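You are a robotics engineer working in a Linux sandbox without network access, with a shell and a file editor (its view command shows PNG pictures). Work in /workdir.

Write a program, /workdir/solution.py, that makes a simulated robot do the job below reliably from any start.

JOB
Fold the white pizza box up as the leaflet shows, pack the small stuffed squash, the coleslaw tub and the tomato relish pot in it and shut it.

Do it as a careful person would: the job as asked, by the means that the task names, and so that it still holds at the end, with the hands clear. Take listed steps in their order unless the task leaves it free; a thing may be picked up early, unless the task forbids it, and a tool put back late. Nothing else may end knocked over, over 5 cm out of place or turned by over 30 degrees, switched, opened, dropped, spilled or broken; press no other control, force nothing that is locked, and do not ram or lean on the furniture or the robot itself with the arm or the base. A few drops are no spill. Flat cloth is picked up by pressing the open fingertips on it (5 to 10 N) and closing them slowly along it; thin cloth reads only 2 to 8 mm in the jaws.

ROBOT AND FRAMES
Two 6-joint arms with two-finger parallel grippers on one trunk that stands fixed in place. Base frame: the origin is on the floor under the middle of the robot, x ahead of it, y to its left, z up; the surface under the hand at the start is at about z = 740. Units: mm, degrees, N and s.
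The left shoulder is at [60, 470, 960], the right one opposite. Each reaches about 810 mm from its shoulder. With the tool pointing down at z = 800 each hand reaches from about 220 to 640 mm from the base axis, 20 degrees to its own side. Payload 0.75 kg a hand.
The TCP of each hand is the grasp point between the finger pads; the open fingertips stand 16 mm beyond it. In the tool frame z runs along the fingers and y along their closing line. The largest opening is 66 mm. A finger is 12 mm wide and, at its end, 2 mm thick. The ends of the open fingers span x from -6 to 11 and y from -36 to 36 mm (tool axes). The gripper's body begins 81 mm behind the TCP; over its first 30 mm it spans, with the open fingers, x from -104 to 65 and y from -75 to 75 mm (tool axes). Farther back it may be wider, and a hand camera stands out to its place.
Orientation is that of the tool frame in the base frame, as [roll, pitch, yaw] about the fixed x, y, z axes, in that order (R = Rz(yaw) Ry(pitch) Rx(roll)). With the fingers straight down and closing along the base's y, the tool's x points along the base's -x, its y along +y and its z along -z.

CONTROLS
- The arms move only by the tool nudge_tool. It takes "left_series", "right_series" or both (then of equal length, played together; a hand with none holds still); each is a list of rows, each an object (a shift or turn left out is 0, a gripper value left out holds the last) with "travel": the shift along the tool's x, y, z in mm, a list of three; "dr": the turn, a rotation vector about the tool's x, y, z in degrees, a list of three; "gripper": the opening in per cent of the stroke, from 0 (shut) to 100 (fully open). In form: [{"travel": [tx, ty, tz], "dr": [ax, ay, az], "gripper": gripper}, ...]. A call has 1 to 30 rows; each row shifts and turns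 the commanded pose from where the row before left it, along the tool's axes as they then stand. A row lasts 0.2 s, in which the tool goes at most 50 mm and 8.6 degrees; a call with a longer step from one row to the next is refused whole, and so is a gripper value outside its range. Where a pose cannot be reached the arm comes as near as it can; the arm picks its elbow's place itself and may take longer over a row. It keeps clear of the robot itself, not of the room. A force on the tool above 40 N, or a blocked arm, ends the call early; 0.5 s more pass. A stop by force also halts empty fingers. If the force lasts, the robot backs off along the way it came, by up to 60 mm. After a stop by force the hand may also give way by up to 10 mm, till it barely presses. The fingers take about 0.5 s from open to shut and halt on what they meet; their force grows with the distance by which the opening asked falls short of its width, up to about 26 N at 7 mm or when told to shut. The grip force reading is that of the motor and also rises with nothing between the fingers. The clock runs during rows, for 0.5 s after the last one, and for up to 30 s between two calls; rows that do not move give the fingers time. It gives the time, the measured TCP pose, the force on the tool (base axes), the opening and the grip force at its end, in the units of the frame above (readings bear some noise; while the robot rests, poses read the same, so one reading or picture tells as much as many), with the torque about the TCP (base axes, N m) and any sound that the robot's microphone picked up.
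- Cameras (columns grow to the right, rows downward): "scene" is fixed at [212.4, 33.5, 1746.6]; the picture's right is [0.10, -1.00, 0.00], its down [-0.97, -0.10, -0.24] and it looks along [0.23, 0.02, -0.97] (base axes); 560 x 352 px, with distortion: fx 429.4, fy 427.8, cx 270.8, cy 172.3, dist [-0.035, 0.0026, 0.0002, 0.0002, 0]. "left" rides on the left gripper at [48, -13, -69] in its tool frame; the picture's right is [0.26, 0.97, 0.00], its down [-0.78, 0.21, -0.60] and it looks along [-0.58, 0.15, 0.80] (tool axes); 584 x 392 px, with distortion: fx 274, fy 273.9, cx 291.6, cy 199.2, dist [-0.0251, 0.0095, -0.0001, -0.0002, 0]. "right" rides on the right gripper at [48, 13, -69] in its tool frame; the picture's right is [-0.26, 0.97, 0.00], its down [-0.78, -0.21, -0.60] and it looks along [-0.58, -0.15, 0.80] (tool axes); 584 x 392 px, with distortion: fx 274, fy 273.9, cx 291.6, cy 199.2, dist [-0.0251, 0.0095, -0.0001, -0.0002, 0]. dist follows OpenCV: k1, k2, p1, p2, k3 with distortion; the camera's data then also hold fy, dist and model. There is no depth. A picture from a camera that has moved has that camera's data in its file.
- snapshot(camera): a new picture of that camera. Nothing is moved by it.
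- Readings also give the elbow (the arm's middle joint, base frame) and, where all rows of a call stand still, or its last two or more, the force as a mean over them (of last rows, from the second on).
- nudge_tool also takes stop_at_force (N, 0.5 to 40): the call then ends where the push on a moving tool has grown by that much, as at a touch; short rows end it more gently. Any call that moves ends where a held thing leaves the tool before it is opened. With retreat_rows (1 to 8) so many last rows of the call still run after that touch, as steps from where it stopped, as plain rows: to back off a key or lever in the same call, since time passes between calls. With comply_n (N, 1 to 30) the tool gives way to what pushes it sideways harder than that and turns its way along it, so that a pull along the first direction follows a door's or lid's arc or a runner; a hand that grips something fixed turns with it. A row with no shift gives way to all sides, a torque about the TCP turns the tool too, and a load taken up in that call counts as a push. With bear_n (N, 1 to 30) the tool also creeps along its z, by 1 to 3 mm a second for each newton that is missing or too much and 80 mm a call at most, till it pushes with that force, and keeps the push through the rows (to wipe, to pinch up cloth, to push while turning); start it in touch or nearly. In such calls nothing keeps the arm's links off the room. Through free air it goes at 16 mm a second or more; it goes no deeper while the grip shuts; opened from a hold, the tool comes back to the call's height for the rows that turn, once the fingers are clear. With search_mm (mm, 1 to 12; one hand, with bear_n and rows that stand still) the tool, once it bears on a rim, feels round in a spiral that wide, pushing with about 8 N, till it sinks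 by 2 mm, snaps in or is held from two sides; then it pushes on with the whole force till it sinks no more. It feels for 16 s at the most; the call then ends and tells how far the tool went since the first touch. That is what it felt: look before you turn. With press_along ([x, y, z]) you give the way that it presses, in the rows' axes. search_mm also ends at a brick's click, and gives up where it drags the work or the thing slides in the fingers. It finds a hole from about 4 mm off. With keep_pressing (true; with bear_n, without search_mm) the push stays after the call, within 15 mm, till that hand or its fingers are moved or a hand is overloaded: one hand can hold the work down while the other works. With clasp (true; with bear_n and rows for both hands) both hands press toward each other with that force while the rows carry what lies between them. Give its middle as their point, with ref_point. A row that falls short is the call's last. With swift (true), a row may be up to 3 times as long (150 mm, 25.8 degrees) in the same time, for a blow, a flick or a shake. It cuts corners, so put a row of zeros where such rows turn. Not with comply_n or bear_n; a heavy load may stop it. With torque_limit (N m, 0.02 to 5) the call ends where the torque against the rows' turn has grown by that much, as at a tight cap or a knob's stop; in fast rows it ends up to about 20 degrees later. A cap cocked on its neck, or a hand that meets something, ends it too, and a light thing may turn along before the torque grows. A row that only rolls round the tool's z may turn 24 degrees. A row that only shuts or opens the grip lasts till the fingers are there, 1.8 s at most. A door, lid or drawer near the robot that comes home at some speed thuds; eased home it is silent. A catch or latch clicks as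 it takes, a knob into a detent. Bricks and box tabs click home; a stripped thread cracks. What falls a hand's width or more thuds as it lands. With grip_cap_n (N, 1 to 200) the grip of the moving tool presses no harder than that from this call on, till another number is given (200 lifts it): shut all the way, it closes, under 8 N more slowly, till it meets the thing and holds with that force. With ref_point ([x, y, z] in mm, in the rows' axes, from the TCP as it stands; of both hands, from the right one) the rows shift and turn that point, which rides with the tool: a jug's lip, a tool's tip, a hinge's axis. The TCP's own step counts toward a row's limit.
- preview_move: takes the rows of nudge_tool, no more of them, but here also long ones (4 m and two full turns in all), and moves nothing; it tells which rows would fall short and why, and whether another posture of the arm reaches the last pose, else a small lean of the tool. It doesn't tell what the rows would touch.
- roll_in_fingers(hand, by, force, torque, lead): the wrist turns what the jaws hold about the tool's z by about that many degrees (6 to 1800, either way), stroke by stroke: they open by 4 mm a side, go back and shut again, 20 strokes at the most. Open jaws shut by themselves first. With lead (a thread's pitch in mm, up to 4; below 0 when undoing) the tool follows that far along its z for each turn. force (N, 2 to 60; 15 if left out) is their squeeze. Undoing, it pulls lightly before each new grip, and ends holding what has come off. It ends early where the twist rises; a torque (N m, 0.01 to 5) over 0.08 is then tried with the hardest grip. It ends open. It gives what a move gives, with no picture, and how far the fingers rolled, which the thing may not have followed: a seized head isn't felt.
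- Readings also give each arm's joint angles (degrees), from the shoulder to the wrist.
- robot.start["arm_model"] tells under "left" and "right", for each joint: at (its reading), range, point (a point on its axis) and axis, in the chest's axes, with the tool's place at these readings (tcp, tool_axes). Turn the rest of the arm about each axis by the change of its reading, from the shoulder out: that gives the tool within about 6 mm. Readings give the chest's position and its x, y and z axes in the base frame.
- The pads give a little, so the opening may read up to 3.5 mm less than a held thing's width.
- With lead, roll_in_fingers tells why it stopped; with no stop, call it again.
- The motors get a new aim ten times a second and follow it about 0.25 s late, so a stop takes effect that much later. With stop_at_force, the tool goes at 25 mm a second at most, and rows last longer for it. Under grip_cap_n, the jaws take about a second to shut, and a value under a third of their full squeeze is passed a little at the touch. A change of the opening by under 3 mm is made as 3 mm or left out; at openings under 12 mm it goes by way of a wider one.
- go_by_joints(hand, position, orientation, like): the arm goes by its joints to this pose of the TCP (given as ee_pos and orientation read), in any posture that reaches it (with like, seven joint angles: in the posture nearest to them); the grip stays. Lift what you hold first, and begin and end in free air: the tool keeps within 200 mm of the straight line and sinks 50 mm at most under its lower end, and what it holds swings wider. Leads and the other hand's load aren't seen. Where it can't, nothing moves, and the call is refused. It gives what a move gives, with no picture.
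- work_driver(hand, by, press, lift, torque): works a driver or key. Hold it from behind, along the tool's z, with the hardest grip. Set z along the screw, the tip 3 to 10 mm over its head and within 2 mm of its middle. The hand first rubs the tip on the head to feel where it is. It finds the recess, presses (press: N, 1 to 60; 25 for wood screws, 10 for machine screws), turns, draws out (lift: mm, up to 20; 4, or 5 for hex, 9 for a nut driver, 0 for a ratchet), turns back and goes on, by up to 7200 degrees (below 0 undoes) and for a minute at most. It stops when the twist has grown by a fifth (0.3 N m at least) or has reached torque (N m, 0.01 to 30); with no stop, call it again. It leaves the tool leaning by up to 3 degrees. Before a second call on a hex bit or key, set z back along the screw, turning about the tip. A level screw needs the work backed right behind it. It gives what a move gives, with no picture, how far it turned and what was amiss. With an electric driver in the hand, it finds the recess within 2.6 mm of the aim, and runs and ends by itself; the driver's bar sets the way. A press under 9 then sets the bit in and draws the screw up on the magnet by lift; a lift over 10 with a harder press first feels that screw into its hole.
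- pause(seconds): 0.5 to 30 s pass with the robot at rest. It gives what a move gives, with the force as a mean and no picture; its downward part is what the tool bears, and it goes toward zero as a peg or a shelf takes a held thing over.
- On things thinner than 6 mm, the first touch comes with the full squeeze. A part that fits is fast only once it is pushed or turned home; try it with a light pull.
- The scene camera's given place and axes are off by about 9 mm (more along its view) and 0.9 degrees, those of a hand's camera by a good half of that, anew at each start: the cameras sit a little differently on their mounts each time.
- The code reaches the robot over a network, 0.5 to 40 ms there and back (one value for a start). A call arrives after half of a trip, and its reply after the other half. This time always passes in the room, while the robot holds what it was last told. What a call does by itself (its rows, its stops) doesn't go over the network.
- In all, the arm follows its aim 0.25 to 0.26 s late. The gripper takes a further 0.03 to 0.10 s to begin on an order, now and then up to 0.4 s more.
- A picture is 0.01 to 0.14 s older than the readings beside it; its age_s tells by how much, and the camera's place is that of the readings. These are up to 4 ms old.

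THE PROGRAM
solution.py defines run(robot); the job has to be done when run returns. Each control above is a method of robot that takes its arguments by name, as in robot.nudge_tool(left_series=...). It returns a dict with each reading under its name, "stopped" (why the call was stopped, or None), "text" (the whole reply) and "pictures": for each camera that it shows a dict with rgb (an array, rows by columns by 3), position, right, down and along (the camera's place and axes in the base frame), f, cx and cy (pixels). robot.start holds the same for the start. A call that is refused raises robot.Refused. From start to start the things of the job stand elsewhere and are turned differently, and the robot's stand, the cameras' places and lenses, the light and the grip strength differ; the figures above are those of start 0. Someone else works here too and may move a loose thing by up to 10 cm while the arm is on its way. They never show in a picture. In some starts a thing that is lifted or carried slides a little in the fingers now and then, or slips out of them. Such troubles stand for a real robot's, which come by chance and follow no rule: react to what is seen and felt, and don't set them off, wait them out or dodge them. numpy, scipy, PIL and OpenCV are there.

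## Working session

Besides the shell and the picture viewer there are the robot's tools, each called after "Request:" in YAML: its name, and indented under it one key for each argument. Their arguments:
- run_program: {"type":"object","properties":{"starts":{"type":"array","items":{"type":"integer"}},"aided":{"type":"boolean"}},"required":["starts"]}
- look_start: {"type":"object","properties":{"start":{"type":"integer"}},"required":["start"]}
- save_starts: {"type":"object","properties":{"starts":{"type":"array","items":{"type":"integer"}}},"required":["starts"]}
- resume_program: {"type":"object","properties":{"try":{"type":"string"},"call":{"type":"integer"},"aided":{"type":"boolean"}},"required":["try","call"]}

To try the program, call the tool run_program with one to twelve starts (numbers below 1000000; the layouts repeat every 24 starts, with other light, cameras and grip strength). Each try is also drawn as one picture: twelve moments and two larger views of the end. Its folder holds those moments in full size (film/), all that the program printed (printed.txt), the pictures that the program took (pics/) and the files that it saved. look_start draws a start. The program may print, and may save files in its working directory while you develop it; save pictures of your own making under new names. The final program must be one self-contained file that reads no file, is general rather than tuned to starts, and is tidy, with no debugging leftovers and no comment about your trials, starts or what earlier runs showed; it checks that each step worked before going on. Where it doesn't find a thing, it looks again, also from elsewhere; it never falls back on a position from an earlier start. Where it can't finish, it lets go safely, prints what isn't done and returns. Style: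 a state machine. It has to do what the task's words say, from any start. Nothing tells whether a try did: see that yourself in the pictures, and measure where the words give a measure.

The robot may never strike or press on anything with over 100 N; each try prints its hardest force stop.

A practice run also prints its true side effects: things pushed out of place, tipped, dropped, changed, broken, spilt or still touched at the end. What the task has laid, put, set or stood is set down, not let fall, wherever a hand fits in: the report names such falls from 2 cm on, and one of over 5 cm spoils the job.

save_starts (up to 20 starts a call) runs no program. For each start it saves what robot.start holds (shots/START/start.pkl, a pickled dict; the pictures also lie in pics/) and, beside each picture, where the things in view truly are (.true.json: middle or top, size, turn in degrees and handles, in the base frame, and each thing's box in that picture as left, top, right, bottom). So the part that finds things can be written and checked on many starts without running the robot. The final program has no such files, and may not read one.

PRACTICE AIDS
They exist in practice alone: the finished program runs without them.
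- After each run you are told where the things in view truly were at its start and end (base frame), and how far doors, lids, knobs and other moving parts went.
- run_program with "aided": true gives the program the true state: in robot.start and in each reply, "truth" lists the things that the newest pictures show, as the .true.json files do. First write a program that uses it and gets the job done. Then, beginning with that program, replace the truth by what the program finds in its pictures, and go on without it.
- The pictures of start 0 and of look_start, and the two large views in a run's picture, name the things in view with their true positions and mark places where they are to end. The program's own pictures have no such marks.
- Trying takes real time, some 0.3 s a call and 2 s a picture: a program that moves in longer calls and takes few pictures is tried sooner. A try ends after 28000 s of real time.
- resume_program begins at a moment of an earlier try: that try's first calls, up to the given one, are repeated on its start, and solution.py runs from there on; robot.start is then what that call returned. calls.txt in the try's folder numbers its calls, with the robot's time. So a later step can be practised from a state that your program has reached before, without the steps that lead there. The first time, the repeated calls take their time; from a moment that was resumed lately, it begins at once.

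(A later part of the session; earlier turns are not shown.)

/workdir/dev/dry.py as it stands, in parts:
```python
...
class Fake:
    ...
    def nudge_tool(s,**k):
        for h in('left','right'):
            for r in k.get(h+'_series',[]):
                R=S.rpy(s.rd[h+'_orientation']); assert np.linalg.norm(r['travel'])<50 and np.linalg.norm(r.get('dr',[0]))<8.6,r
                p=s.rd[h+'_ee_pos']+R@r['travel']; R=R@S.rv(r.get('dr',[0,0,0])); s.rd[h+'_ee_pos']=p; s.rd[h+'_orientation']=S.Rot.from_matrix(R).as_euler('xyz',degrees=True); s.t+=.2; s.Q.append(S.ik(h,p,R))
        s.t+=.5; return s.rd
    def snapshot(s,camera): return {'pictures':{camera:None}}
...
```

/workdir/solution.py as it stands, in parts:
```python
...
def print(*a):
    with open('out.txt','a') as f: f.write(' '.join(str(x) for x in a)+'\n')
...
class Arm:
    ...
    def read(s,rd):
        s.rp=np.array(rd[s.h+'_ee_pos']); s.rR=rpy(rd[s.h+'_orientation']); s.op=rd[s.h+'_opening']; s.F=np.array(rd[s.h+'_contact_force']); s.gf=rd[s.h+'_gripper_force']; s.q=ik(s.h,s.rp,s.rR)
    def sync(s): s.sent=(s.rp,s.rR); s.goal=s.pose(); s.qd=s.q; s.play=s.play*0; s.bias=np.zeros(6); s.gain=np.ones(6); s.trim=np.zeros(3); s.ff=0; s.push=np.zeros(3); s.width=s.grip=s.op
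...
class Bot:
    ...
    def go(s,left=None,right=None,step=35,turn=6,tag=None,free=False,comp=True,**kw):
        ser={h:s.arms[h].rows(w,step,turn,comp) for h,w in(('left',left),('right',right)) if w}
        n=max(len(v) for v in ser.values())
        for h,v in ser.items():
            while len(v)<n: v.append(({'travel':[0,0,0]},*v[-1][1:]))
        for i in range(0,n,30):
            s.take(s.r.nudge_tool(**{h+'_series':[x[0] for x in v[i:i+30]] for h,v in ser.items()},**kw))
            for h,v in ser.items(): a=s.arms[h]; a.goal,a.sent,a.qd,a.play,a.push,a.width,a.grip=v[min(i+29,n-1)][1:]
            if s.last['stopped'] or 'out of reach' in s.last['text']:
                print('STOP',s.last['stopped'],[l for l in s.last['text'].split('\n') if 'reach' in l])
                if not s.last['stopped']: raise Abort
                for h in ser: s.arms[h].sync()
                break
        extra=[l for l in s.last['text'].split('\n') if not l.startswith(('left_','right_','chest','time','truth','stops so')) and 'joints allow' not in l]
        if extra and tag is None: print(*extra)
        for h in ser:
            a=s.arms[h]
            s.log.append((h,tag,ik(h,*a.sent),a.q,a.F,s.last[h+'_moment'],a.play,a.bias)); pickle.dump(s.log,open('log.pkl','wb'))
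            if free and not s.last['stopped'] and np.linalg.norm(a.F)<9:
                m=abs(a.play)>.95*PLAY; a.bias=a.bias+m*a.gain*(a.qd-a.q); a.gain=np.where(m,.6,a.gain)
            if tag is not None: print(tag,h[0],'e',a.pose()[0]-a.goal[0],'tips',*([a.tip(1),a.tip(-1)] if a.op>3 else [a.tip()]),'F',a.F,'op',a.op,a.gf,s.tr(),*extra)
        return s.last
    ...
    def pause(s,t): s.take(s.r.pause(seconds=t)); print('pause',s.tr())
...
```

View /workdir/v/m.png

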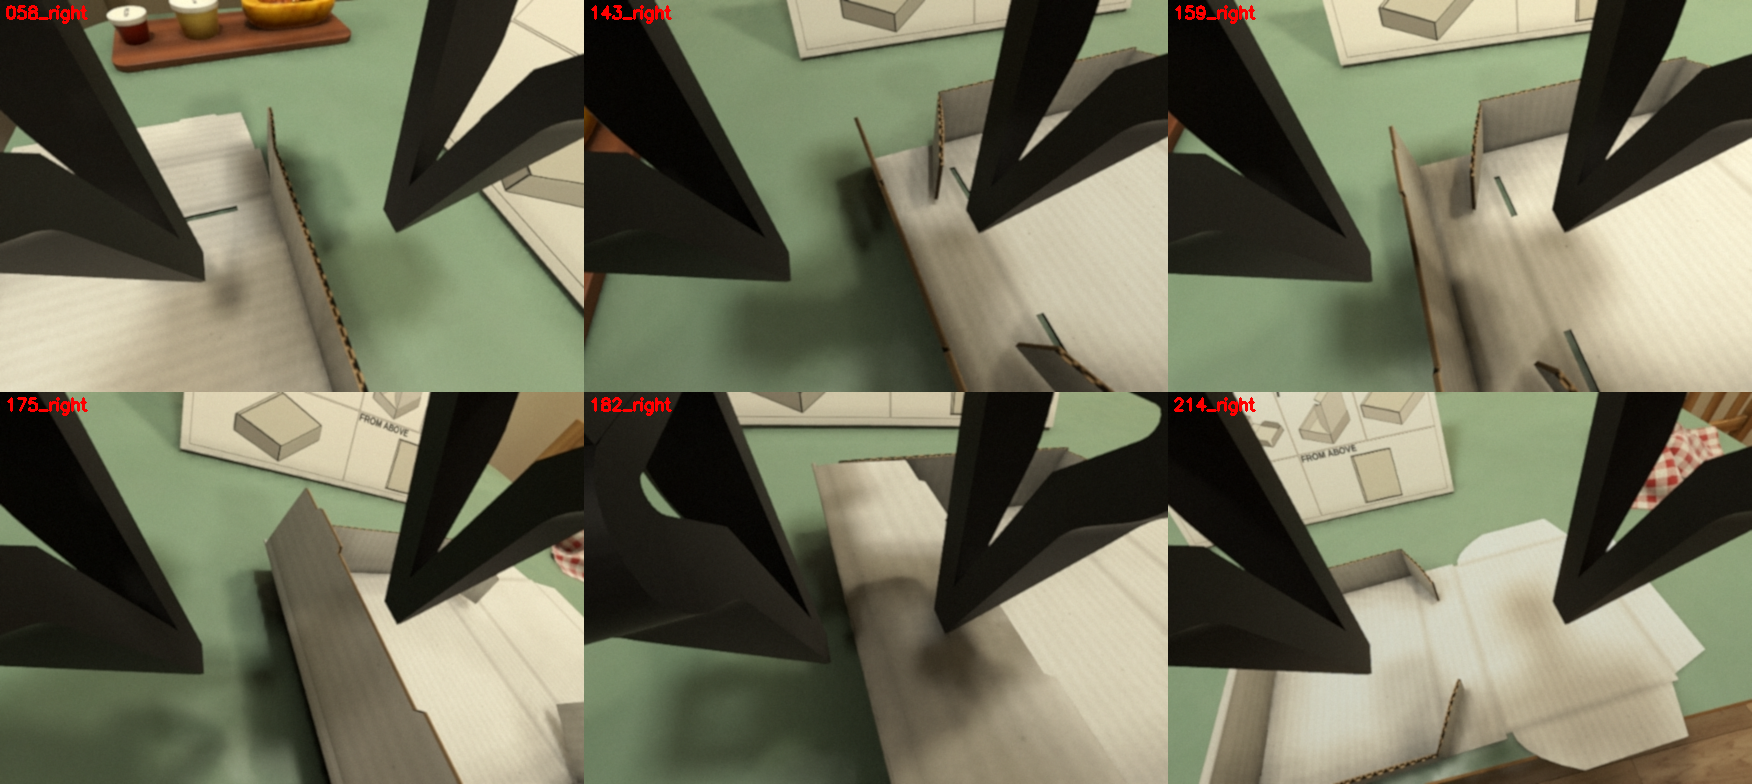

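```bash
mkdir -p /workdir/src; cd /workdir; cat > src/a_geom.py <<'EOF'
"""Fold the pizza box, pack the food into it and shut it.

The box is followed with a hinged model that is fitted to the edges in the pictures.
The right hand folds, the left hand packs, and both tuck the lid's wings in.
Lengths are in mm, angles in degrees and forces in N.
"""
import itertools
from typing import NamedTuple

import cv2
import numpy as np
from scipy.optimize import least_squares
from scipy.spatial.transform import Rotation

X, Y, Z = np.eye(3)
NOWHERE = np.zeros(3)
TABLE = 740.0


class Setback(Exception):
    """A step could not be carried out; it may be tried again."""


# ---------------------------------------------------------------- geometry

def sind(a):
    return np.sin(np.radians(a))


def cosd(a):
    return np.cos(np.radians(a))


def atand(y, x):
    return np.degrees(np.arctan2(y, x))


def vec(*values):
    return np.array(values, float)


def norm(v):
    return np.linalg.norm(v, axis=-1)


def unit(v):
    return np.asarray(v, float) / norm(v)[..., None]


def wrap(a):
    return (a + 180) % 360 - 180


def turn(rotvec):
    return Rotation.from_rotvec(np.array(rotvec, float), degrees=True).as_matrix()


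def rotvec(matrix):
    return Rotation.from_matrix(matrix).as_rotvec(degrees=True)


def about(axis, angle):
    """Rotation about the x, y or z axis (0, 1, 2) by an angle or an array of angles."""
    c, s = cosd(angle), sind(angle)
    i, j = (axis + 1) % 3, (axis + 2) % 3
    matrix = np.zeros(np.shape(c) + (3, 3))
    matrix[..., axis, axis] = 1
    matrix[..., i, i] = matrix[..., j, j] = c
    matrix[..., j, i], matrix[..., i, j] = s, -s
    return matrix


def squared_up(matrix):
    u, _, v = np.linalg.svd(matrix)
    return u @ v


def frame(along, closing):
    """Tool orientation with the fingers along one direction, closing along the other."""
    z = unit(along)
    y = unit(np.asarray(closing, float) - z * (z @ closing))
    return np.column_stack([np.cross(y, z), y, z])


def lean(heading, tilt):
    """Tool orientation with the camera facing a heading and the fingers tilted toward it."""
    ahead = vec(cosd(heading), sind(heading), 0)
    return frame(ahead * sind(tilt) - Z * cosd(tilt), np.cross(Z, ahead))

EOF
cat > src/b_arm.py <<'EOF'

# ---------------------------------------------------------------- arms

OPEN = 66.0
UPPER_ARM, FOREARM, HAND_LENGTH, ELBOW_OFFSET = 305.94, 300.0, 200.0, 11.31
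SHOULDER = {1: vec(60, -470, 960), -1: vec(60, 470, 960)}
JOINT_LOW = vec(-174, -103, 25, -174, 8, -174)
JOINT_HIGH = vec(174, 69, 176, 174, 125, 174)
BACKLASH = vec(.14, .66, .4, .1, .2, .15)
COMPLIANCE = vec(.8, .17, .3, .6, .25, 1.5)  # degrees per N m


def fingertip(finger, width):
    """End of a finger (+1 or -1 along the tool's y, 0 midway) in the tool frame."""
    return vec(4.6, finger * width / 2, 14.6)


class Way(NamedTuple):
    """A waypoint: where a fingertip is to be, and how the hand stands and pushes there."""
    point: np.ndarray
    axes: np.ndarray
    width: float = OPEN
    finger: int = 0
    push: np.ndarray = NOWHERE
    grip: float = None  # the opening to ask for, where it is less than the width held

    def tcp(self):
        return self.point - self.axes @ fingertip(self.finger, self.width)

    def shifted(self, by):
        return self._replace(point=self.point + by)

    def placed(self, origin, axes):
        return self._replace(point=origin + axes @ self.point, axes=axes @ self.axes,
                             push=axes @ self.push)


def forward(side, q):
    waist = about(2, side * q[0])
    elbow = SHOULDER[side] + UPPER_ARM * (waist @ about(1, q[1] + ELBOW_OFFSET))[:, 2]
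    forearm = waist @ about(1, q[1] + q[2])
    axes = forearm @ about(2, side * q[3]) @ about(1, q[4]) @ about(2, side * q[5])
    return elbow + FOREARM * forearm[:, 2] + HAND_LENGTH * axes[:, 2], axes


def inverse(side, tcp, axes):
    """Joint angles for a pose or an array of poses; out of reach, the elbow comes out straight."""
    wrist = tcp - HAND_LENGTH * axes[..., 2] - SHOULDER[side]
    waist = atand(wrist[..., 1], wrist[..., 0])
    c = np.clip((norm(wrist) ** 2 - UPPER_ARM ** 2 - FOREARM ** 2) / (2 * UPPER_ARM * FOREARM), -1, 1)
    bend = np.degrees(np.arccos(c))
    upper = atand(norm(wrist[..., :2]), wrist[..., 2]) - atand(FOREARM * sind(bend), UPPER_ARM + FOREARM * c)
    m = np.swapaxes(about(2, waist) @ about(1, upper + bend), -1, -2) @ axes
    return np.stack([side * waist, upper - ELBOW_OFFSET, bend + ELBOW_OFFSET,
                     side * atand(m[..., 1, 2], m[..., 0, 2]),
                     np.degrees(np.arccos(np.clip(m[..., 2, 2], -1, 1))),
                     side * atand(m[..., 2, 1], -m[..., 2, 0])], -1)


def sag(side, q, push):
    """How far the joints must be driven on for the fingertips to push with this force."""
    tcp = forward(side, q)[0]
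    levers = np.array([forward(side, q + step)[0] - tcp for step in np.eye(6) * .01])
    return COMPLIANCE * (levers @ push) / 1000 / np.radians(.01)


class Aim(NamedTuple):
    """What a hand has been told, in the frame of its readings."""
    tcp: np.ndarray
    axes: np.ndarray
    joints: np.ndarray
    sent: tuple
    width: float
    grip: float
    play: np.ndarray = np.zeros(6)
    sag: np.ndarray = np.zeros(6)
    push: np.ndarray = NOWHERE


class Hand:
    """One arm: its readings, its calibration and the rows that take it along waypoints."""

    def __init__(self, name, reading):
        self.name = name
        self.side = 1 if name == "right" else -1
        self.shift, self.twist = NOWHERE, np.eye(3)
        self.read(reading)
        self.restart()

    def read(self, reading):
        self.read_tcp = vec(*reading[self.name + "_ee_pos"])
        self.read_axes = Rotation.from_euler("xyz", reading[self.name + "_orientation"], degrees=True).as_matrix()
        self.opening = reading[self.name + "_opening"]
        self.force = vec(*reading[self.name + "_contact_force"])
        self.joints = inverse(self.side, self.read_tcp, self.read_axes)

    def restart(self):
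        """After a stop the robot takes the measured pose as its command."""
        pose = self.read_tcp, self.read_axes
        self.aim = Aim(*pose, self.joints, pose, self.opening, self.opening)
        self.bias, self.bias_gain = np.zeros(6), np.ones(6)

    def pose(self):
        return self.read_tcp + self.shift, self.twist @ self.read_axes

    def tip(self, finger=0):
        tcp, axes = self.pose()
        return tcp + axes @ fingertip(finger, self.opening)

    def here(self):
        """The present aim as a waypoint."""
        axes = self.twist @ self.aim.axes
        return Way(self.aim.tcp + self.shift + axes @ fingertip(0, self.aim.width), axes, self.aim.width,
                   grip=self.aim.grip if self.aim.grip < self.aim.width - 3 else None)

    def solve(self, tcp, axes):
        return inverse(self.side, tcp - self.shift, self.twist.T @ axes)

    def learn_bias(self):
        """At rest in free air, what the joints fall short by is added to later commands."""
        if norm(self.force) < 9:
            taken_up = np.abs(self.aim.play) > .95 * BACKLASH
            self.bias = self.bias + taken_up * self.bias_gain * (self.aim.joints - self.joints)
            self.bias_gain = np.where(taken_up, .6, self.bias_gain)

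    def rows(self, ways, step, swing):
        """Rows for the waypoints, each with the aim that holds after it."""
        aim, due, rows = self.aim, self.aim.grip, []
        for way in ways:
            way = way._replace(point=way.point - self.shift, axes=self.twist.T @ way.axes)
            start, spin = aim, rotvec(aim.axes.T @ way.axes)
            point = aim.tcp + aim.axes @ fingertip(way.finger, aim.width)
            loaded = np.any(way.push) or np.any(aim.push)
            count = max(norm(way.tcp() - aim.tcp) / step, norm(spin) / swing, norm(way.push - aim.push) / 7,
                        abs(way.width - aim.width) / (11 if loaded else OPEN), 1)
            count = int(np.ceil(count - 1e-6))
            for u in np.arange(1, count + 1) / count:
                target = Way(point + u * (way.point - point), start.axes @ turn(spin * u),
                             start.width + u * (way.width - start.width), way.finger,
                             (1 - u) * start.push + u * way.push)
                row, aim = self._row(aim, target)
                aim = self._with_grip(row, aim, due if way.grip is None else way.grip, 3)
                due = target.width if way.grip is None else way.grip
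                rows.append((row, aim))
        row = {"travel": [0, 0, 0]}
        aim = self._with_grip(row, aim, due, 2)
        return rows + [(row, aim)] * ("gripper" in row)

    def _row(self, aim, way):
        """One row, with the joints' play and sag under the push added to the command."""
        q = inverse(self.side, way.tcp(), way.axes)
        beyond = np.maximum(JOINT_LOW - q, q - JOINT_HIGH)
        if np.any((beyond > 0) & (beyond > np.maximum(JOINT_LOW - aim.joints, aim.joints - JOINT_HIGH) + .2)):
            raise Setback(f"the {self.name} arm does not reach there")
        give = sag(self.side, q, way.push) if np.any(way.push) else np.zeros(6)
        play = np.clip(aim.play + 1.5 * (q - aim.joints), -BACKLASH, BACKLASH)
        play = np.clip(play + 1.5 * (give - aim.sag), -BACKLASH, BACKLASH)
        tcp, axes = forward(self.side, q + give + play + self.bias)
        sent_tcp, sent_axes = aim.sent
        travel, spin = sent_axes.T @ (tcp - sent_tcp), rotvec(sent_axes.T @ axes)
        excess = max(1, norm(spin) / 8.5, norm(travel) / 49)
        travel, spin = travel / excess, spin / excess
        sent = sent_tcp + sent_axes @ travel, sent_axes @ turn(spin)
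        return ({"travel": travel.tolist(), "dr": spin.tolist()},
                Aim(way.tcp(), way.axes, q, sent, way.width, aim.grip, play, give, way.push))

    @staticmethod
    def _with_grip(row, aim, opening, least):
        opening = OPEN if opening > OPEN - 3.5 else max(opening, 0)
        if abs(opening - aim.grip) < least:
            return aim
        row["gripper"] = float(100 * opening / OPEN)
        return aim._replace(grip=opening)


class Body:
    """Both hands and the robot's calls."""

    def __init__(self, robot):
        self.robot = robot
        self.left, self.right = Hand("left", robot.start), Hand("right", robot.start)
        self.hands = self.left, self.right
        self.heard = ""

    def _take(self, reply):
        for hand in self.hands:
            hand.read(reply)
        self.heard += "".join(line for line in reply["text"].splitlines() if line.startswith("heard"))

    def wait(self, seconds):
        self._take(self.robot.pause(seconds=seconds))

    def go(self, paths, step=35, swing=6, free=False, **options):
        """Take each hand along its waypoints; tells whether the move ran to its end."""
        series = {hand: hand.rows(ways, step, swing) for hand, ways in paths.items()}
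        length = max(map(len, series.values()))
        for rows in series.values():
            rows += [({"travel": [0, 0, 0]}, rows[-1][1])] * (length - len(rows))
        for first in range(0, length, 30):
            parts = {hand: rows[first:first + 30] for hand, rows in series.items()}
            reply = self.robot.nudge_tool(**{hand.name + "_series": [row for row, _ in rows]
                                             for hand, rows in parts.items()}, **options)
            self._take(reply)
            for hand, rows in parts.items():
                hand.aim = rows[-1][1]
            fell_short = "out of reach" in reply["text"]
            if reply["stopped"] or fell_short:
                for hand in parts:
                    hand.restart()
                if fell_short:
                    raise Setback("a move fell short")
                return False
        if free:
            for hand in series:
                hand.learn_bias()
        return True

    def move(self, hand, ways, **options):
        return self.go({hand: ways}, **options)

    def glide(self, hand, ways, **options):
        """A move through free air, which nothing should stop."""
        if not self.move(hand, ways, **{"free": True, "swing": 8, **options}):
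            raise Setback(f"the {hand.name} hand met something")

    def route(self, hand, way, height):
        """Waypoints up to a height above the table, over by the joints, and down to the waypoint."""
        start = hand.here()
        ends = [w.shifted(Z * max(0, TABLE + height - w.point[2])) for w in (start, way)]
        first, last = (hand.solve(w.tcp(), w.axes) for w in ends)
        ways = []
        for u in np.linspace(0, 1, int(np.abs(last - first).max() / 20) + 2):
            q = np.clip(first + u * (last - first), JOINT_LOW + 1, JOINT_HIGH - 1)
            tcp, axes = forward(hand.side, q)
            axes = hand.twist @ axes
            point = tcp + hand.shift + axes @ fingertip(0, 0)
            point[2] = max(point[2], min(ends[0].point[2], ends[1].point[2]) - 5)
            ways.append(start._replace(point=point, axes=axes))
        return ways + [way]

    def travel(self, hand, way, height=80):
        self.glide(hand, self.route(hand, way, height), step=45)

    def park(self, *hands, height=80):
        """Draw hands back to their own shoulders, out of the scene camera's view of the table."""
        self.go({hand: self.route(hand, Way(vec(330, -540 * hand.side, 990), lean(0, 0)), height)
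                 for hand in hands}, step=45, swing=8, free=True)

EOF
cat > dev/g1.py <<'EOF'
import pickle
def run(robot):
    b=Body(robot); out=[]; R,L=b.right,b.left
    def snap(c,tag):
        r=robot.snapshot(camera=c); h=R if c=='right' else L
        out.append(dict(cam=c,tag=tag,pic=r['pictures'][c],tcp=h.read_tcp,axes=h.read_axes,op=h.opening,e=h.read_tcp-h.aim.tcp,truth=r.get('truth')))
    T={t['name']:t for t in robot.start['truth']}; t=T['white pizza box']; C=vec(*t['centre'][:2],740); yaw=t['yaw']-180; B=about(2,yaw)
    b.park(R,L); snap('scene','park')
    def look(h,P,hd,tilt,tag,roll=0,w=66):
        ax=lean(hd,tilt); ax=turn(vec(cosd(hd),sind(hd),0)*roll)@ax
        try: b.travel(h,Way(P,ax,w)); snap(h.name,tag)
        except Setback as e: print(tag,e)
    for i,(p,hd,tilt,roll,w) in enumerate([((0,-170,170),90,-10,0,66),((-70,-100,170),10,-10,0,66),((40,-130,150),140,0,0,66),((-40,-90,150),-45,0,0,66),((-110,-20,70),90,0,0,66),((110,-20,70),90,0,0,66),((0,-20,90),90,0,-35,30),((0,100,70),0,0,0,66),((0,90,90),0,0,35,66)]):
        look(R,C+B@p,yaw+hd,tilt,'r%d'%i,roll,w)
    b.park(R)
    d=(C+B@[0,60,0]-SHOULDER[-1])*[1,1,0]; hd=atand(d[1],d[0]); S=SHOULDER[-1]*[1,1,0]+Z*740
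    for i,(r,z,a,dh,tilt) in enumerate([(90,150,0,0,10),(60,130,-12,35,15),(60,130,12,-30,15)]):
        look(L,S+about(2,a)@unit(d)*min(norm(d)-r,570)+Z*z,hd+dh,tilt,'l%d'%i)
    for n in('small stuffed squash','coleslaw tub','tomato relish pot'):
        if n not in T: continue
        P=vec(*T[n]['centre'][:2],815); d=(P-SHOULDER[-1])[:2]; hd=atand(d[1],d[0]); tilt=np.clip((norm(d)-540)/3,5,35)
        if 'squash' in n: hd=(T[n]['yaw']+180)%180-90
        look(L,P,hd,tilt,n)
    pickle.dump(out,open('data.pkl','wb'))
EOF
cat src/a_geom.py src/b_arm.py dev/g1.py > solution.py
```

```text
(no output)
```

Request:
run_program:
  starts: [0,7,18,22]
  aided: true

```text
start 0: the program ran to its end; ended at 57 s after 30 calls; force stops 0; side effects: none; picture: runs/083_start0/film.png
truly, at the start (base frame, mm): white pizza box middle [437.0, -16.0, 741.0], turned 175.0 degrees; small stuffed squash middle [590.0, 323.0, 768.0], turned -76.0 degrees; white pizza box inside top [437.0, -17.0, 743.0], turned 175.0 degrees; coleslaw tub middle [473.0, 294.0, 769.0], turned -76.0 degrees; tomato relish pot middle [399.0, 275.0, 765.0], turned -76.0 degrees; white pizza box right side middle [311.0, -5.0, 741.0], turned to 0.0 degrees (shut 90.0, open 0.0); white pizza box right back ear middle [302.0, -116.0, 741.0], turned to 0.0 degrees (shut 90.0, open 0.0); white pizza box back wall middle [428.0, -127.0, 741.0], turned to -0.0 degrees (shut 90.0, open 0.0); white pizza box right front ear middle [321.0, 107.0, 741.0], turned to -0.0 degrees (shut 90.0, open 0.0); white pizza box front wall middle [446.0, 95.0, 741.0], turned to -0.0 degrees (shut 90.0, open 0.0); white pizza box wall top middle [449.0, 123.0, 741.0], turned to -0.0 degrees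 (shut 90.0, open 0.0); white pizza box right lid wing middle [303.0, -226.0, 741.0], turned to 0.0 degrees (shut 90.0, open 0.0); white pizza box lid middle [419.0, -232.0, 741.0], turned to 0.0 degrees (shut 90.0, open 0.0); white pizza box left side middle [563.0, -26.0, 741.0], turned to 0.0 degrees (shut 90.0, open 0.0); white pizza box inner wall middle [451.0, 150.0, 741.0], turned to -0.0 degrees (shut 90.0, open 0.0); white pizza box left back ear middle [553.0, -137.0, 741.0], turned to 0.0 degrees (shut 90.0, open 0.0)
truly, at the end (base frame, mm): white pizza box middle [437.0, -16.0, 741.0], turned 175.0 degrees; small stuffed squash middle [590.0, 323.0, 768.0], turned -76.0 degrees; white pizza box inside top [437.0, -17.0, 743.0], turned 175.0 degrees; coleslaw tub middle [473.0, 294.0, 769.0], turned -76.0 degrees; tomato relish pot middle [399.0, 275.0, 765.0], turned -76.0 degrees; cherry cheese board middle [517.0, 305.0, 745.0], turned -76.0 degrees; white pizza box inner wall middle [451.0, 150.0, 741.0], turned to -0.0 degrees (shut 90.0, open 0.0); white pizza box wall top middle [449.0, 123.0, 741.0], turned to -0.0 degrees (shut 90.0, open 0.0); white pizza box front wall middle [446.0, 95.0, 741.0], turned to -0.0 degrees (shut 90.0, open 0.0); white pizza box right front ear middle [321.0, 107.0, 741.0], turned to -0.0 degrees (shut 90.0, open 0.0); white pizza box left front ear middle [572.0, 86.0, 741.0], turned to -0.0 degrees (shut 90.0, open 0.0); white pizza box right side middle [311.0, -5.0, 741.0], turned to 0.0 degrees (shut 90.0, open 0.0); white pizza box lid flap middle [410.0, -333.0, 741.0], turned to 0.0 degrees (shut 90.0, open 0.0); white pizza box left side middle [563.0, -26.0, 741.0], turned to 0.0 degrees (shut 90.0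, open 0.0); checked napkin middle [603.0, -655.0, 760.0], its own corners [[695.0, -612.0, 741.0], [656.0, -704.0, 741.0], [617.0, -771.0, 756.0], [504.0, -533.0, 741.0]], 30% lying open; white pizza box right lid wing middle [303.0, -226.0, 741.0], turned to 0.0 degrees (shut 90.0, open 0.0)
truly, parts that move: white pizza box right side turns from 90 (shut) to 0 (open) degrees: 0 at the start, 0 to 0 on the way, 0 at the end; white pizza box right back ear turns from 90 (shut) to 0 (open) degrees: 0 at the start, 0 to 0 on the way, 0 at the end; white pizza box back wall turns from 90 (shut) to 0 (open) degrees: -0 at the start, -0 to -0 on the way, -0 at the end; white pizza box right front ear turns from 90 (shut) to 0 (open) degrees: -0 at the start, -0 to -0 on the way, -0 at the end; white pizza box front wall turns from 90 (shut) to 0 (open) degrees: -0 at the start, -0 to -0 on the way, -0 at the end; white pizza box wall top turns from 90 (shut) to 0 (open) degrees: -0 at the start, -0 to -0 on the way, -0 at the end; white pizza box right lid wing turns from 90 (shut) to 0 (open) degrees: 0 at the start, 0 to 0 on the way, 0 at the end; white pizza box lid turns from 90 (shut) to 0 (open) degrees: 0 at the start, 0 to 0 on the way, 0 at the end
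r5 the right arm does not reach there
r7 the right arm does not reach there

start 7: the program ran to its end; ended at 59 s after 31 calls; force stops 0; side effects: none; picture: runs/083_start7/film.png
truly, at the start (base frame, mm): white pizza box middle [320.0, -24.0, 741.0], turned 179.0 degrees; small stuffed squash middle [415.0, 276.0, 768.0], turned 88.0 degrees; white pizza box inside top [320.0, -25.0, 743.0], turned 179.0 degrees; coleslaw tub middle [535.0, 273.0, 769.0], turned 88.0 degrees; tomato relish pot middle [612.0, 271.0, 765.0], turned 88.0 degrees; cherry cheese board middle [490.0, 274.0, 745.0], turned 88.0 degrees; white pizza box right side middle [193.0, -21.0, 741.0], turned to -0.0 degrees (shut 90.0, open 0.0); white pizza box back wall middle [318.0, -135.0, 741.0], turned to -0.0 degrees (shut 90.0, open 0.0); white pizza box front wall middle [322.0, 88.0, 741.0], turned to -0.0 degrees (shut 90.0, open 0.0); white pizza box right back ear middle [192.0, -132.0, 741.0], turned to 0.0 degrees (shut 90.0, open 0.0); white pizza box right front ear middle [196.0, 91.0, 741.0], turned to -0.0 degrees (shut 90.0, open 0.0); white pizza box wall top middle [322.0, 115.0, 741.0], turned to -0.0 degrees (shut 90.0, open 0.0); white pizza box left side middle [446.0, -26.0, 741.0], turned to 0.0 degrees (shut 90.0, open 0.0); white pizza box inner wall middle [323.0, 143.0, 741.0], turned to -0.0 degrees (shut 90.0, open 0.0); white pizza box left back ear middle [443.0, -137.0, 741.0], turned to 0.0 degrees (shut 90.0, open 0.0); white pizza box left front ear middle [448.0, 86.0, 741.0], turned to -0.0 degrees (shut 90.0, open 0.0)
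truly, at the end (base frame, mm): white pizza box middle [320.0, -24.0, 741.0], turned 179.0 degrees; small stuffed squash middle [415.0, 276.0, 768.0], turned 88.0 degrees; white pizza box inside top [320.0, -25.0, 743.0], turned 179.0 degrees; coleslaw tub middle [535.0, 273.0, 769.0], turned 88.0 degrees; tomato relish pot middle [612.0, 271.0, 765.0], turned 88.0 degrees; cherry cheese board middle [490.0, 274.0, 745.0], turned 88.0 degrees; white pizza box left front ear middle [448.0, 86.0, 741.0], turned to -0.0 degrees (shut 90.0, open 0.0); white pizza box lid flap middle [314.0, -343.0, 741.0], turned to 0.0 degrees (shut 90.0, open 0.0); white pizza box inner wall middle [323.0, 143.0, 741.0], turned to -0.0 degrees (shut 90.0, open 0.0); white pizza box wall top middle [322.0, 115.0, 741.0], turned to -0.0 degrees (shut 90.0, open 0.0); white pizza box left side middle [446.0, -26.0, 741.0], turned to 0.0 degrees (shut 90.0, open 0.0); white pizza box front wall middle [322.0, 88.0, 741.0], turned to -0.0 degrees (shut 90.0, open 0.0); checked napkin middle [553.0, -704.0, 760.0], its own corners [[645.0, -662.0, 741.0], [606.0, -754.0, 741.0], [567.0, -821.0, 756.0], [454.0, -583.0, 741.0]], 30% lying open; white pizza box lid middle [316.0, -241.0, 741.0], turned to -0.0 degrees (shut 90.0, open 0.0); white pizza box left lid wing middle [432.0, -246.0, 741.0], turned to 0.0 degrees (shut 90.0, open 0.0); white pizza box right lid wing middle [200.0, -242.0, 741.0], turned to 0.0 degrees (shut 90.0, open 0.0)
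truly, parts that move: white pizza box right side turns from 90 (shut) to 0 (open) degrees: -0 at the start, -0 to -0 on the way, -0 at the end; white pizza box back wall turns from 90 (shut) to 0 (open) degrees: -0 at the start, -0 to -0 on the way, -0 at the end; white pizza box front wall turns from 90 (shut) to 0 (open) degrees: -0 at the start, -0 to -0 on the way, -0 at the end; white pizza box right back ear turns from 90 (shut) to 0 (open) degrees: 0 at the start, 0 to 0 on the way, 0 at the end; white pizza box right front ear turns from 90 (shut) to 0 (open) degrees: -0 at the start, -0 to -0 on the way, -0 at the end; white pizza box wall top turns from 90 (shut) to 0 (open) degrees: -0 at the start, -0 to -0 on the way, -0 at the end; white pizza box left side turns from 90 (shut) to 0 (open) degrees: 0 at the start, 0 to 0 on the way, 0 at the end; white pizza box inner wall turns from 90 (shut) to 0 (open) degrees: -0 at the start, -0 to -0 on the way, -0 at the end
r4 a move fell short
r7 the right arm does not reach there

start 18: the program ran to its end; ended at 58 s after 32 calls; force stops 0; side effects: none; picture: runs/083_start18/film.png
truly, at the start (base frame, mm): white pizza box middle [511.0, -321.0, 741.0], turned -171.0 degrees; small stuffed squash middle [597.0, 101.0, 768.0], turned -54.0 degrees; white pizza box inside top [511.0, -322.0, 743.0], turned -171.0 degrees; coleslaw tub middle [501.0, 30.0, 769.0], turned -54.0 degrees; tomato relish pot middle [439.0, -15.0, 765.0], turned -54.0 degrees; white pizza box right side middle [386.0, -340.0, 741.0], turned to 0.0 degrees (shut 90.0, open 0.0); white pizza box right front ear middle [370.0, -228.0, 741.0], turned to -0.0 degrees (shut 90.0, open 0.0); white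 pizza box right back ear middle [403.0, -449.0, 741.0], turned to 0.0 degrees (shut 90.0, open 0.0); white pizza box front wall middle [494.0, -211.0, 741.0], turned to -0.0 degrees (shut 90.0, open 0.0); white pizza box wall top middle [490.0, -183.0, 741.0], turned to -0.0 degrees (shut 90.0, open 0.0); white pizza box back wall middle [528.0, -431.0, 741.0], turned to -0.0 degrees (shut 90.0, open 0.0); white pizza box inner wall middle [486.0, -156.0, 741.0], turned to -0.0 degrees (shut 90.0, open 0.0); white pizza box right lid wing middle [429.0, -556.0, 741.0], turned to 0.0 degrees (shut 90.0, open 0.0); white pizza box left side middle [636.0, -302.0, 741.0], turned to 0.0 degrees (shut 90.0, open 0.0); white pizza box left front ear middle [619.0, -191.0, 741.0], turned to -0.0 degrees (shut 90.0, open 0.0); white pizza box lid middle [544.0, -535.0, 741.0], turned to 0.0 degrees (shut 90.0, open 0.0)
truly, at the end (base frame, mm): white pizza box middle [511.0, -321.0, 741.0], turned -171.0 degrees; small stuffed squash middle [597.0, 101.0, 768.0], turned -54.0 degrees; white pizza box inside top [511.0, -322.0, 743.0], turned -171.0 degrees; coleslaw tub middle [501.0, 30.0, 769.0], turned -54.0 degrees; tomato relish pot middle [439.0, -15.0, 765.0], turned -54.0 degrees; cherry cheese board middle [537.0, 57.0, 745.0], turned -54.0 degrees; white pizza box inner wall middle [486.0, -156.0, 741.0], turned to -0.0 degrees (shut 90.0, open 0.0); white pizza box wall top middle [490.0, -183.0, 741.0], turned to -0.0 degrees (shut 90.0, open 0.0); white pizza box front wall middle [494.0, -211.0, 741.0], turned to -0.0 degrees (shut 90.0, open 0.0); white pizza box right front ear middle [370.0, -228.0, 741.0], turned to -0.0 degrees (shut 90.0, open 0.0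); white pizza box left front ear middle [619.0, -191.0, 741.0], turned to -0.0 degrees (shut 90.0, open 0.0); white pizza box right lid wing middle [429.0, -556.0, 741.0], turned to 0.0 degrees (shut 90.0, open 0.0); white pizza box right back ear middle [403.0, -449.0, 741.0], turned to 0.0 degrees (shut 90.0, open 0.0); white pizza box right side middle [386.0, -340.0, 741.0], turned to 0.0 degrees (shut 90.0, open 0.0); white pizza box lid middle [544.0, -535.0, 741.0], turned to 0.0 degrees (shut 90.0, open 0.0); white pizza box back wall middle [528.0, -431.0, 741.0], turned to -0.0 degrees (shut 90.0, open 0.0)
truly, parts that move: white pizza box right side turns from 90 (shut) to 0 (open) degrees: 0 at the start, 0 to 0 on the way, 0 at the end; white pizza box right front ear turns from 90 (shut) to 0 (open) degrees: -0 at the start, -0 to -0 on the way, -0 at the end; white pizza box right back ear turns from 90 (shut) to 0 (open) degrees: 0 at the start, 0 to 0 on the way, 0 at the end; white pizza box front wall turns from 90 (shut) to 0 (open) degrees: -0 at the start, -0 to -0 on the way, -0 at the end; white pizza box wall top turns from 90 (shut) to 0 (open) degrees: -0 at the start, -0 to -0 on the way, -0 at the end; white pizza box back wall turns from 90 (shut) to 0 (open) degrees: -0 at the start, -0 to -0 on the way, -0 at the end; white pizza box inner wall turns from 90 (shut) to 0 (open) degrees: -0 at the start, -0 to -0 on the way, -0 at the end; white pizza box right lid wing turns from 90 (shut) to 0 (open) degrees: 0 at the start, 0 to 0 on the way, 0 at the end
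small stuffed squash the left arm does not reach there

start 22: the program ran to its end; ended at 64 s after 33 calls; force stops 0; side effects: none; picture: runs/083_start22/film.png
truly, at the start (base frame, mm): white pizza box middle [311.0, -292.0, 741.0], turned 178.0 degrees; small stuffed squash middle [462.0, 81.0, 768.0], turned -65.0 degrees; white pizza box inside top [311.0, -293.0, 743.0], turned 178.0 degrees; coleslaw tub middle [353.0, 31.0, 769.0], turned -65.0 degrees; tomato relish pot middle [283.0, -1.0, 765.0], turned -65.0 degrees; white pizza box inner wall middle [318.0, -125.0, 741.0], turned to -0.0 degrees (shut 90.0, open 0.0); cherry cheese board middle [394.0, 50.0, 745.0], turned -65.0 degrees; white pizza box wall top middle [317.0, -152.0, 741.0], turned to -0.0 degrees (shut 90.0, open 0.0); white pizza box left back ear middle [433.0, -407.0, 741.0], turned to 0.0 degrees (shut 90.0, open 0.0); white pizza box front wall middle [316.0, -180.0, 741.0], turned to -0.0 degrees (shut 90.0, open 0.0); pizza box leaflet middle [615.0, -341.0, 873.0], turned -87.0 degrees; white pizza box left lid wing middle [419.0, -516.0, 741.0], turned to 0.0 degrees (shut 90.0, open 0.0); white pizza box right front ear middle [190.0, -175.0, 741.0], turned to -0.0 degrees (shut 90.0, open 0.0); white pizza box back wall middle [307.0, -403.0, 741.0], turned to -0.0 degrees (shut 90.0, open 0.0); white pizza box left side middle [438.0, -296.0, 741.0], turned to 0.0 degrees (shut 90.0, open 0.0); white pizza box lid middle [304.0, -509.0, 741.0], turned to 0.0 degrees (shut 90.0, open 0.0)
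truly, at the end (base frame, mm): white pizza box middle [311.0, -292.0, 741.0], turned 178.0 degrees; small stuffed squash middle [462.0, 81.0, 768.0], turned -65.0 degrees; white pizza box inside top [311.0, -293.0, 743.0], turned 178.0 degrees; coleslaw tub middle [353.0, 31.0, 769.0], turned -65.0 degrees; tomato relish pot middle [283.0, -1.0, 765.0], turned -65.0 degrees; white pizza box inner wall middle [318.0, -125.0, 741.0], turned to -0.0 degrees (shut 90.0, open 0.0); cherry cheese board middle [394.0, 50.0, 745.0], turned -65.0 degrees; white pizza box wall top middle [317.0, -152.0, 741.0], turned to -0.0 degrees (shut 90.0, open 0.0); white pizza box front wall middle [316.0, -180.0, 741.0], turned to -0.0 degrees (shut 90.0, open 0.0); white pizza box right front ear middle [190.0, -175.0, 741.0], turned to -0.0 degrees (shut 90.0, open 0.0); white pizza box left front ear middle [442.0, -184.0, 741.0], turned to -0.0 degrees (shut 90.0, open 0.0); white pizza box lid middle [304.0, -509.0, 741.0], turned to 0.0 degrees (shut 90.0, open 0.0); white pizza box lid flap middle [300.0, -610.0, 741.0], turned to 0.0 degrees (shut 90.0, open 0.0); white pizza box left lid wing middle [419.0, -516.0, 741.0], turned to 0.0 degrees (shut 90.0, open 0.0); white pizza box back wall middle [307.0, -403.0, 741.0], turned to -0.0 degrees (shut 90.0, open 0.0); white pizza box right side middle [185.0, -287.0, 741.0], turned to 0.0 degrees (shut 90.0, open 0.0)
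truly, parts that move: white pizza box inner wall turns from 90 (shut) to 0 (open) degrees: -0 at the start, -0 to -0 on the way, -0 at the end; white pizza box wall top turns from 90 (shut) to 0 (open) degrees: -0 at the start, -0 to -0 on the way, -0 at the end; white pizza box left back ear turns from 90 (shut) to 0 (open) degrees: 0 at the start, 0 to 0 on the way, 0 at the end; white pizza box front wall turns from 90 (shut) to 0 (open) degrees: -0 at the start, -0 to -0 on the way, -0 at the end; white pizza box left lid wing turns from 90 (shut) to 0 (open) degrees: 0 at the start, 0 to 0 on the way, 0 at the end; white pizza box right front ear turns from 90 (shut) to 0 (open) degrees: -0 at the start, -0 to -0 on the way, -0 at the end; white pizza box back wall turns from 90 (shut) to 0 (open) degrees: -0 at the start, -0 to -0 on the way, -0 at the end; white pizza box left side turns from 90 (shut) to 0 (open) degrees: 0 at the start, 0 to 0 on the way, 0 at the end
r4 a move fell short
```

```bash
cd /workdir; ls -la --time-style=full-iso runs/08[3-6]*/data.pkl; tail -qn1 runs/08[3-6]*/calls.txt; cat runs/08[3-6]*/printed.txt
```

```text
-rw-r--r-- 1 agent agent  9573047 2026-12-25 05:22:06.834863372 +0000 runs/083_start0/data.pkl
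-rw-r--r-- 1 agent agent 10263726 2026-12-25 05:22:06.582863362 +0000 runs/083_start18/data.pkl
-rw-r--r-- 1 agent agent 10264115 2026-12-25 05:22:12.494863611 +0000 runs/083_start22/data.pkl
-rw-r--r-- 1 agent agent  9573174 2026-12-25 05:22:06.742863369 +0000 runs/083_start7/data.pkl
30 57.2 s snapshot
32 58.0 s snapshot
33 63.8 s snapshot
31 58.9 s snapshot
r5 the right arm does not reach there
r7 the right arm does not reach there
small stuffed squash the left arm does not reach there
r4 a move fell short
r4 a move fell short
r7 the right arm does not reach there
```

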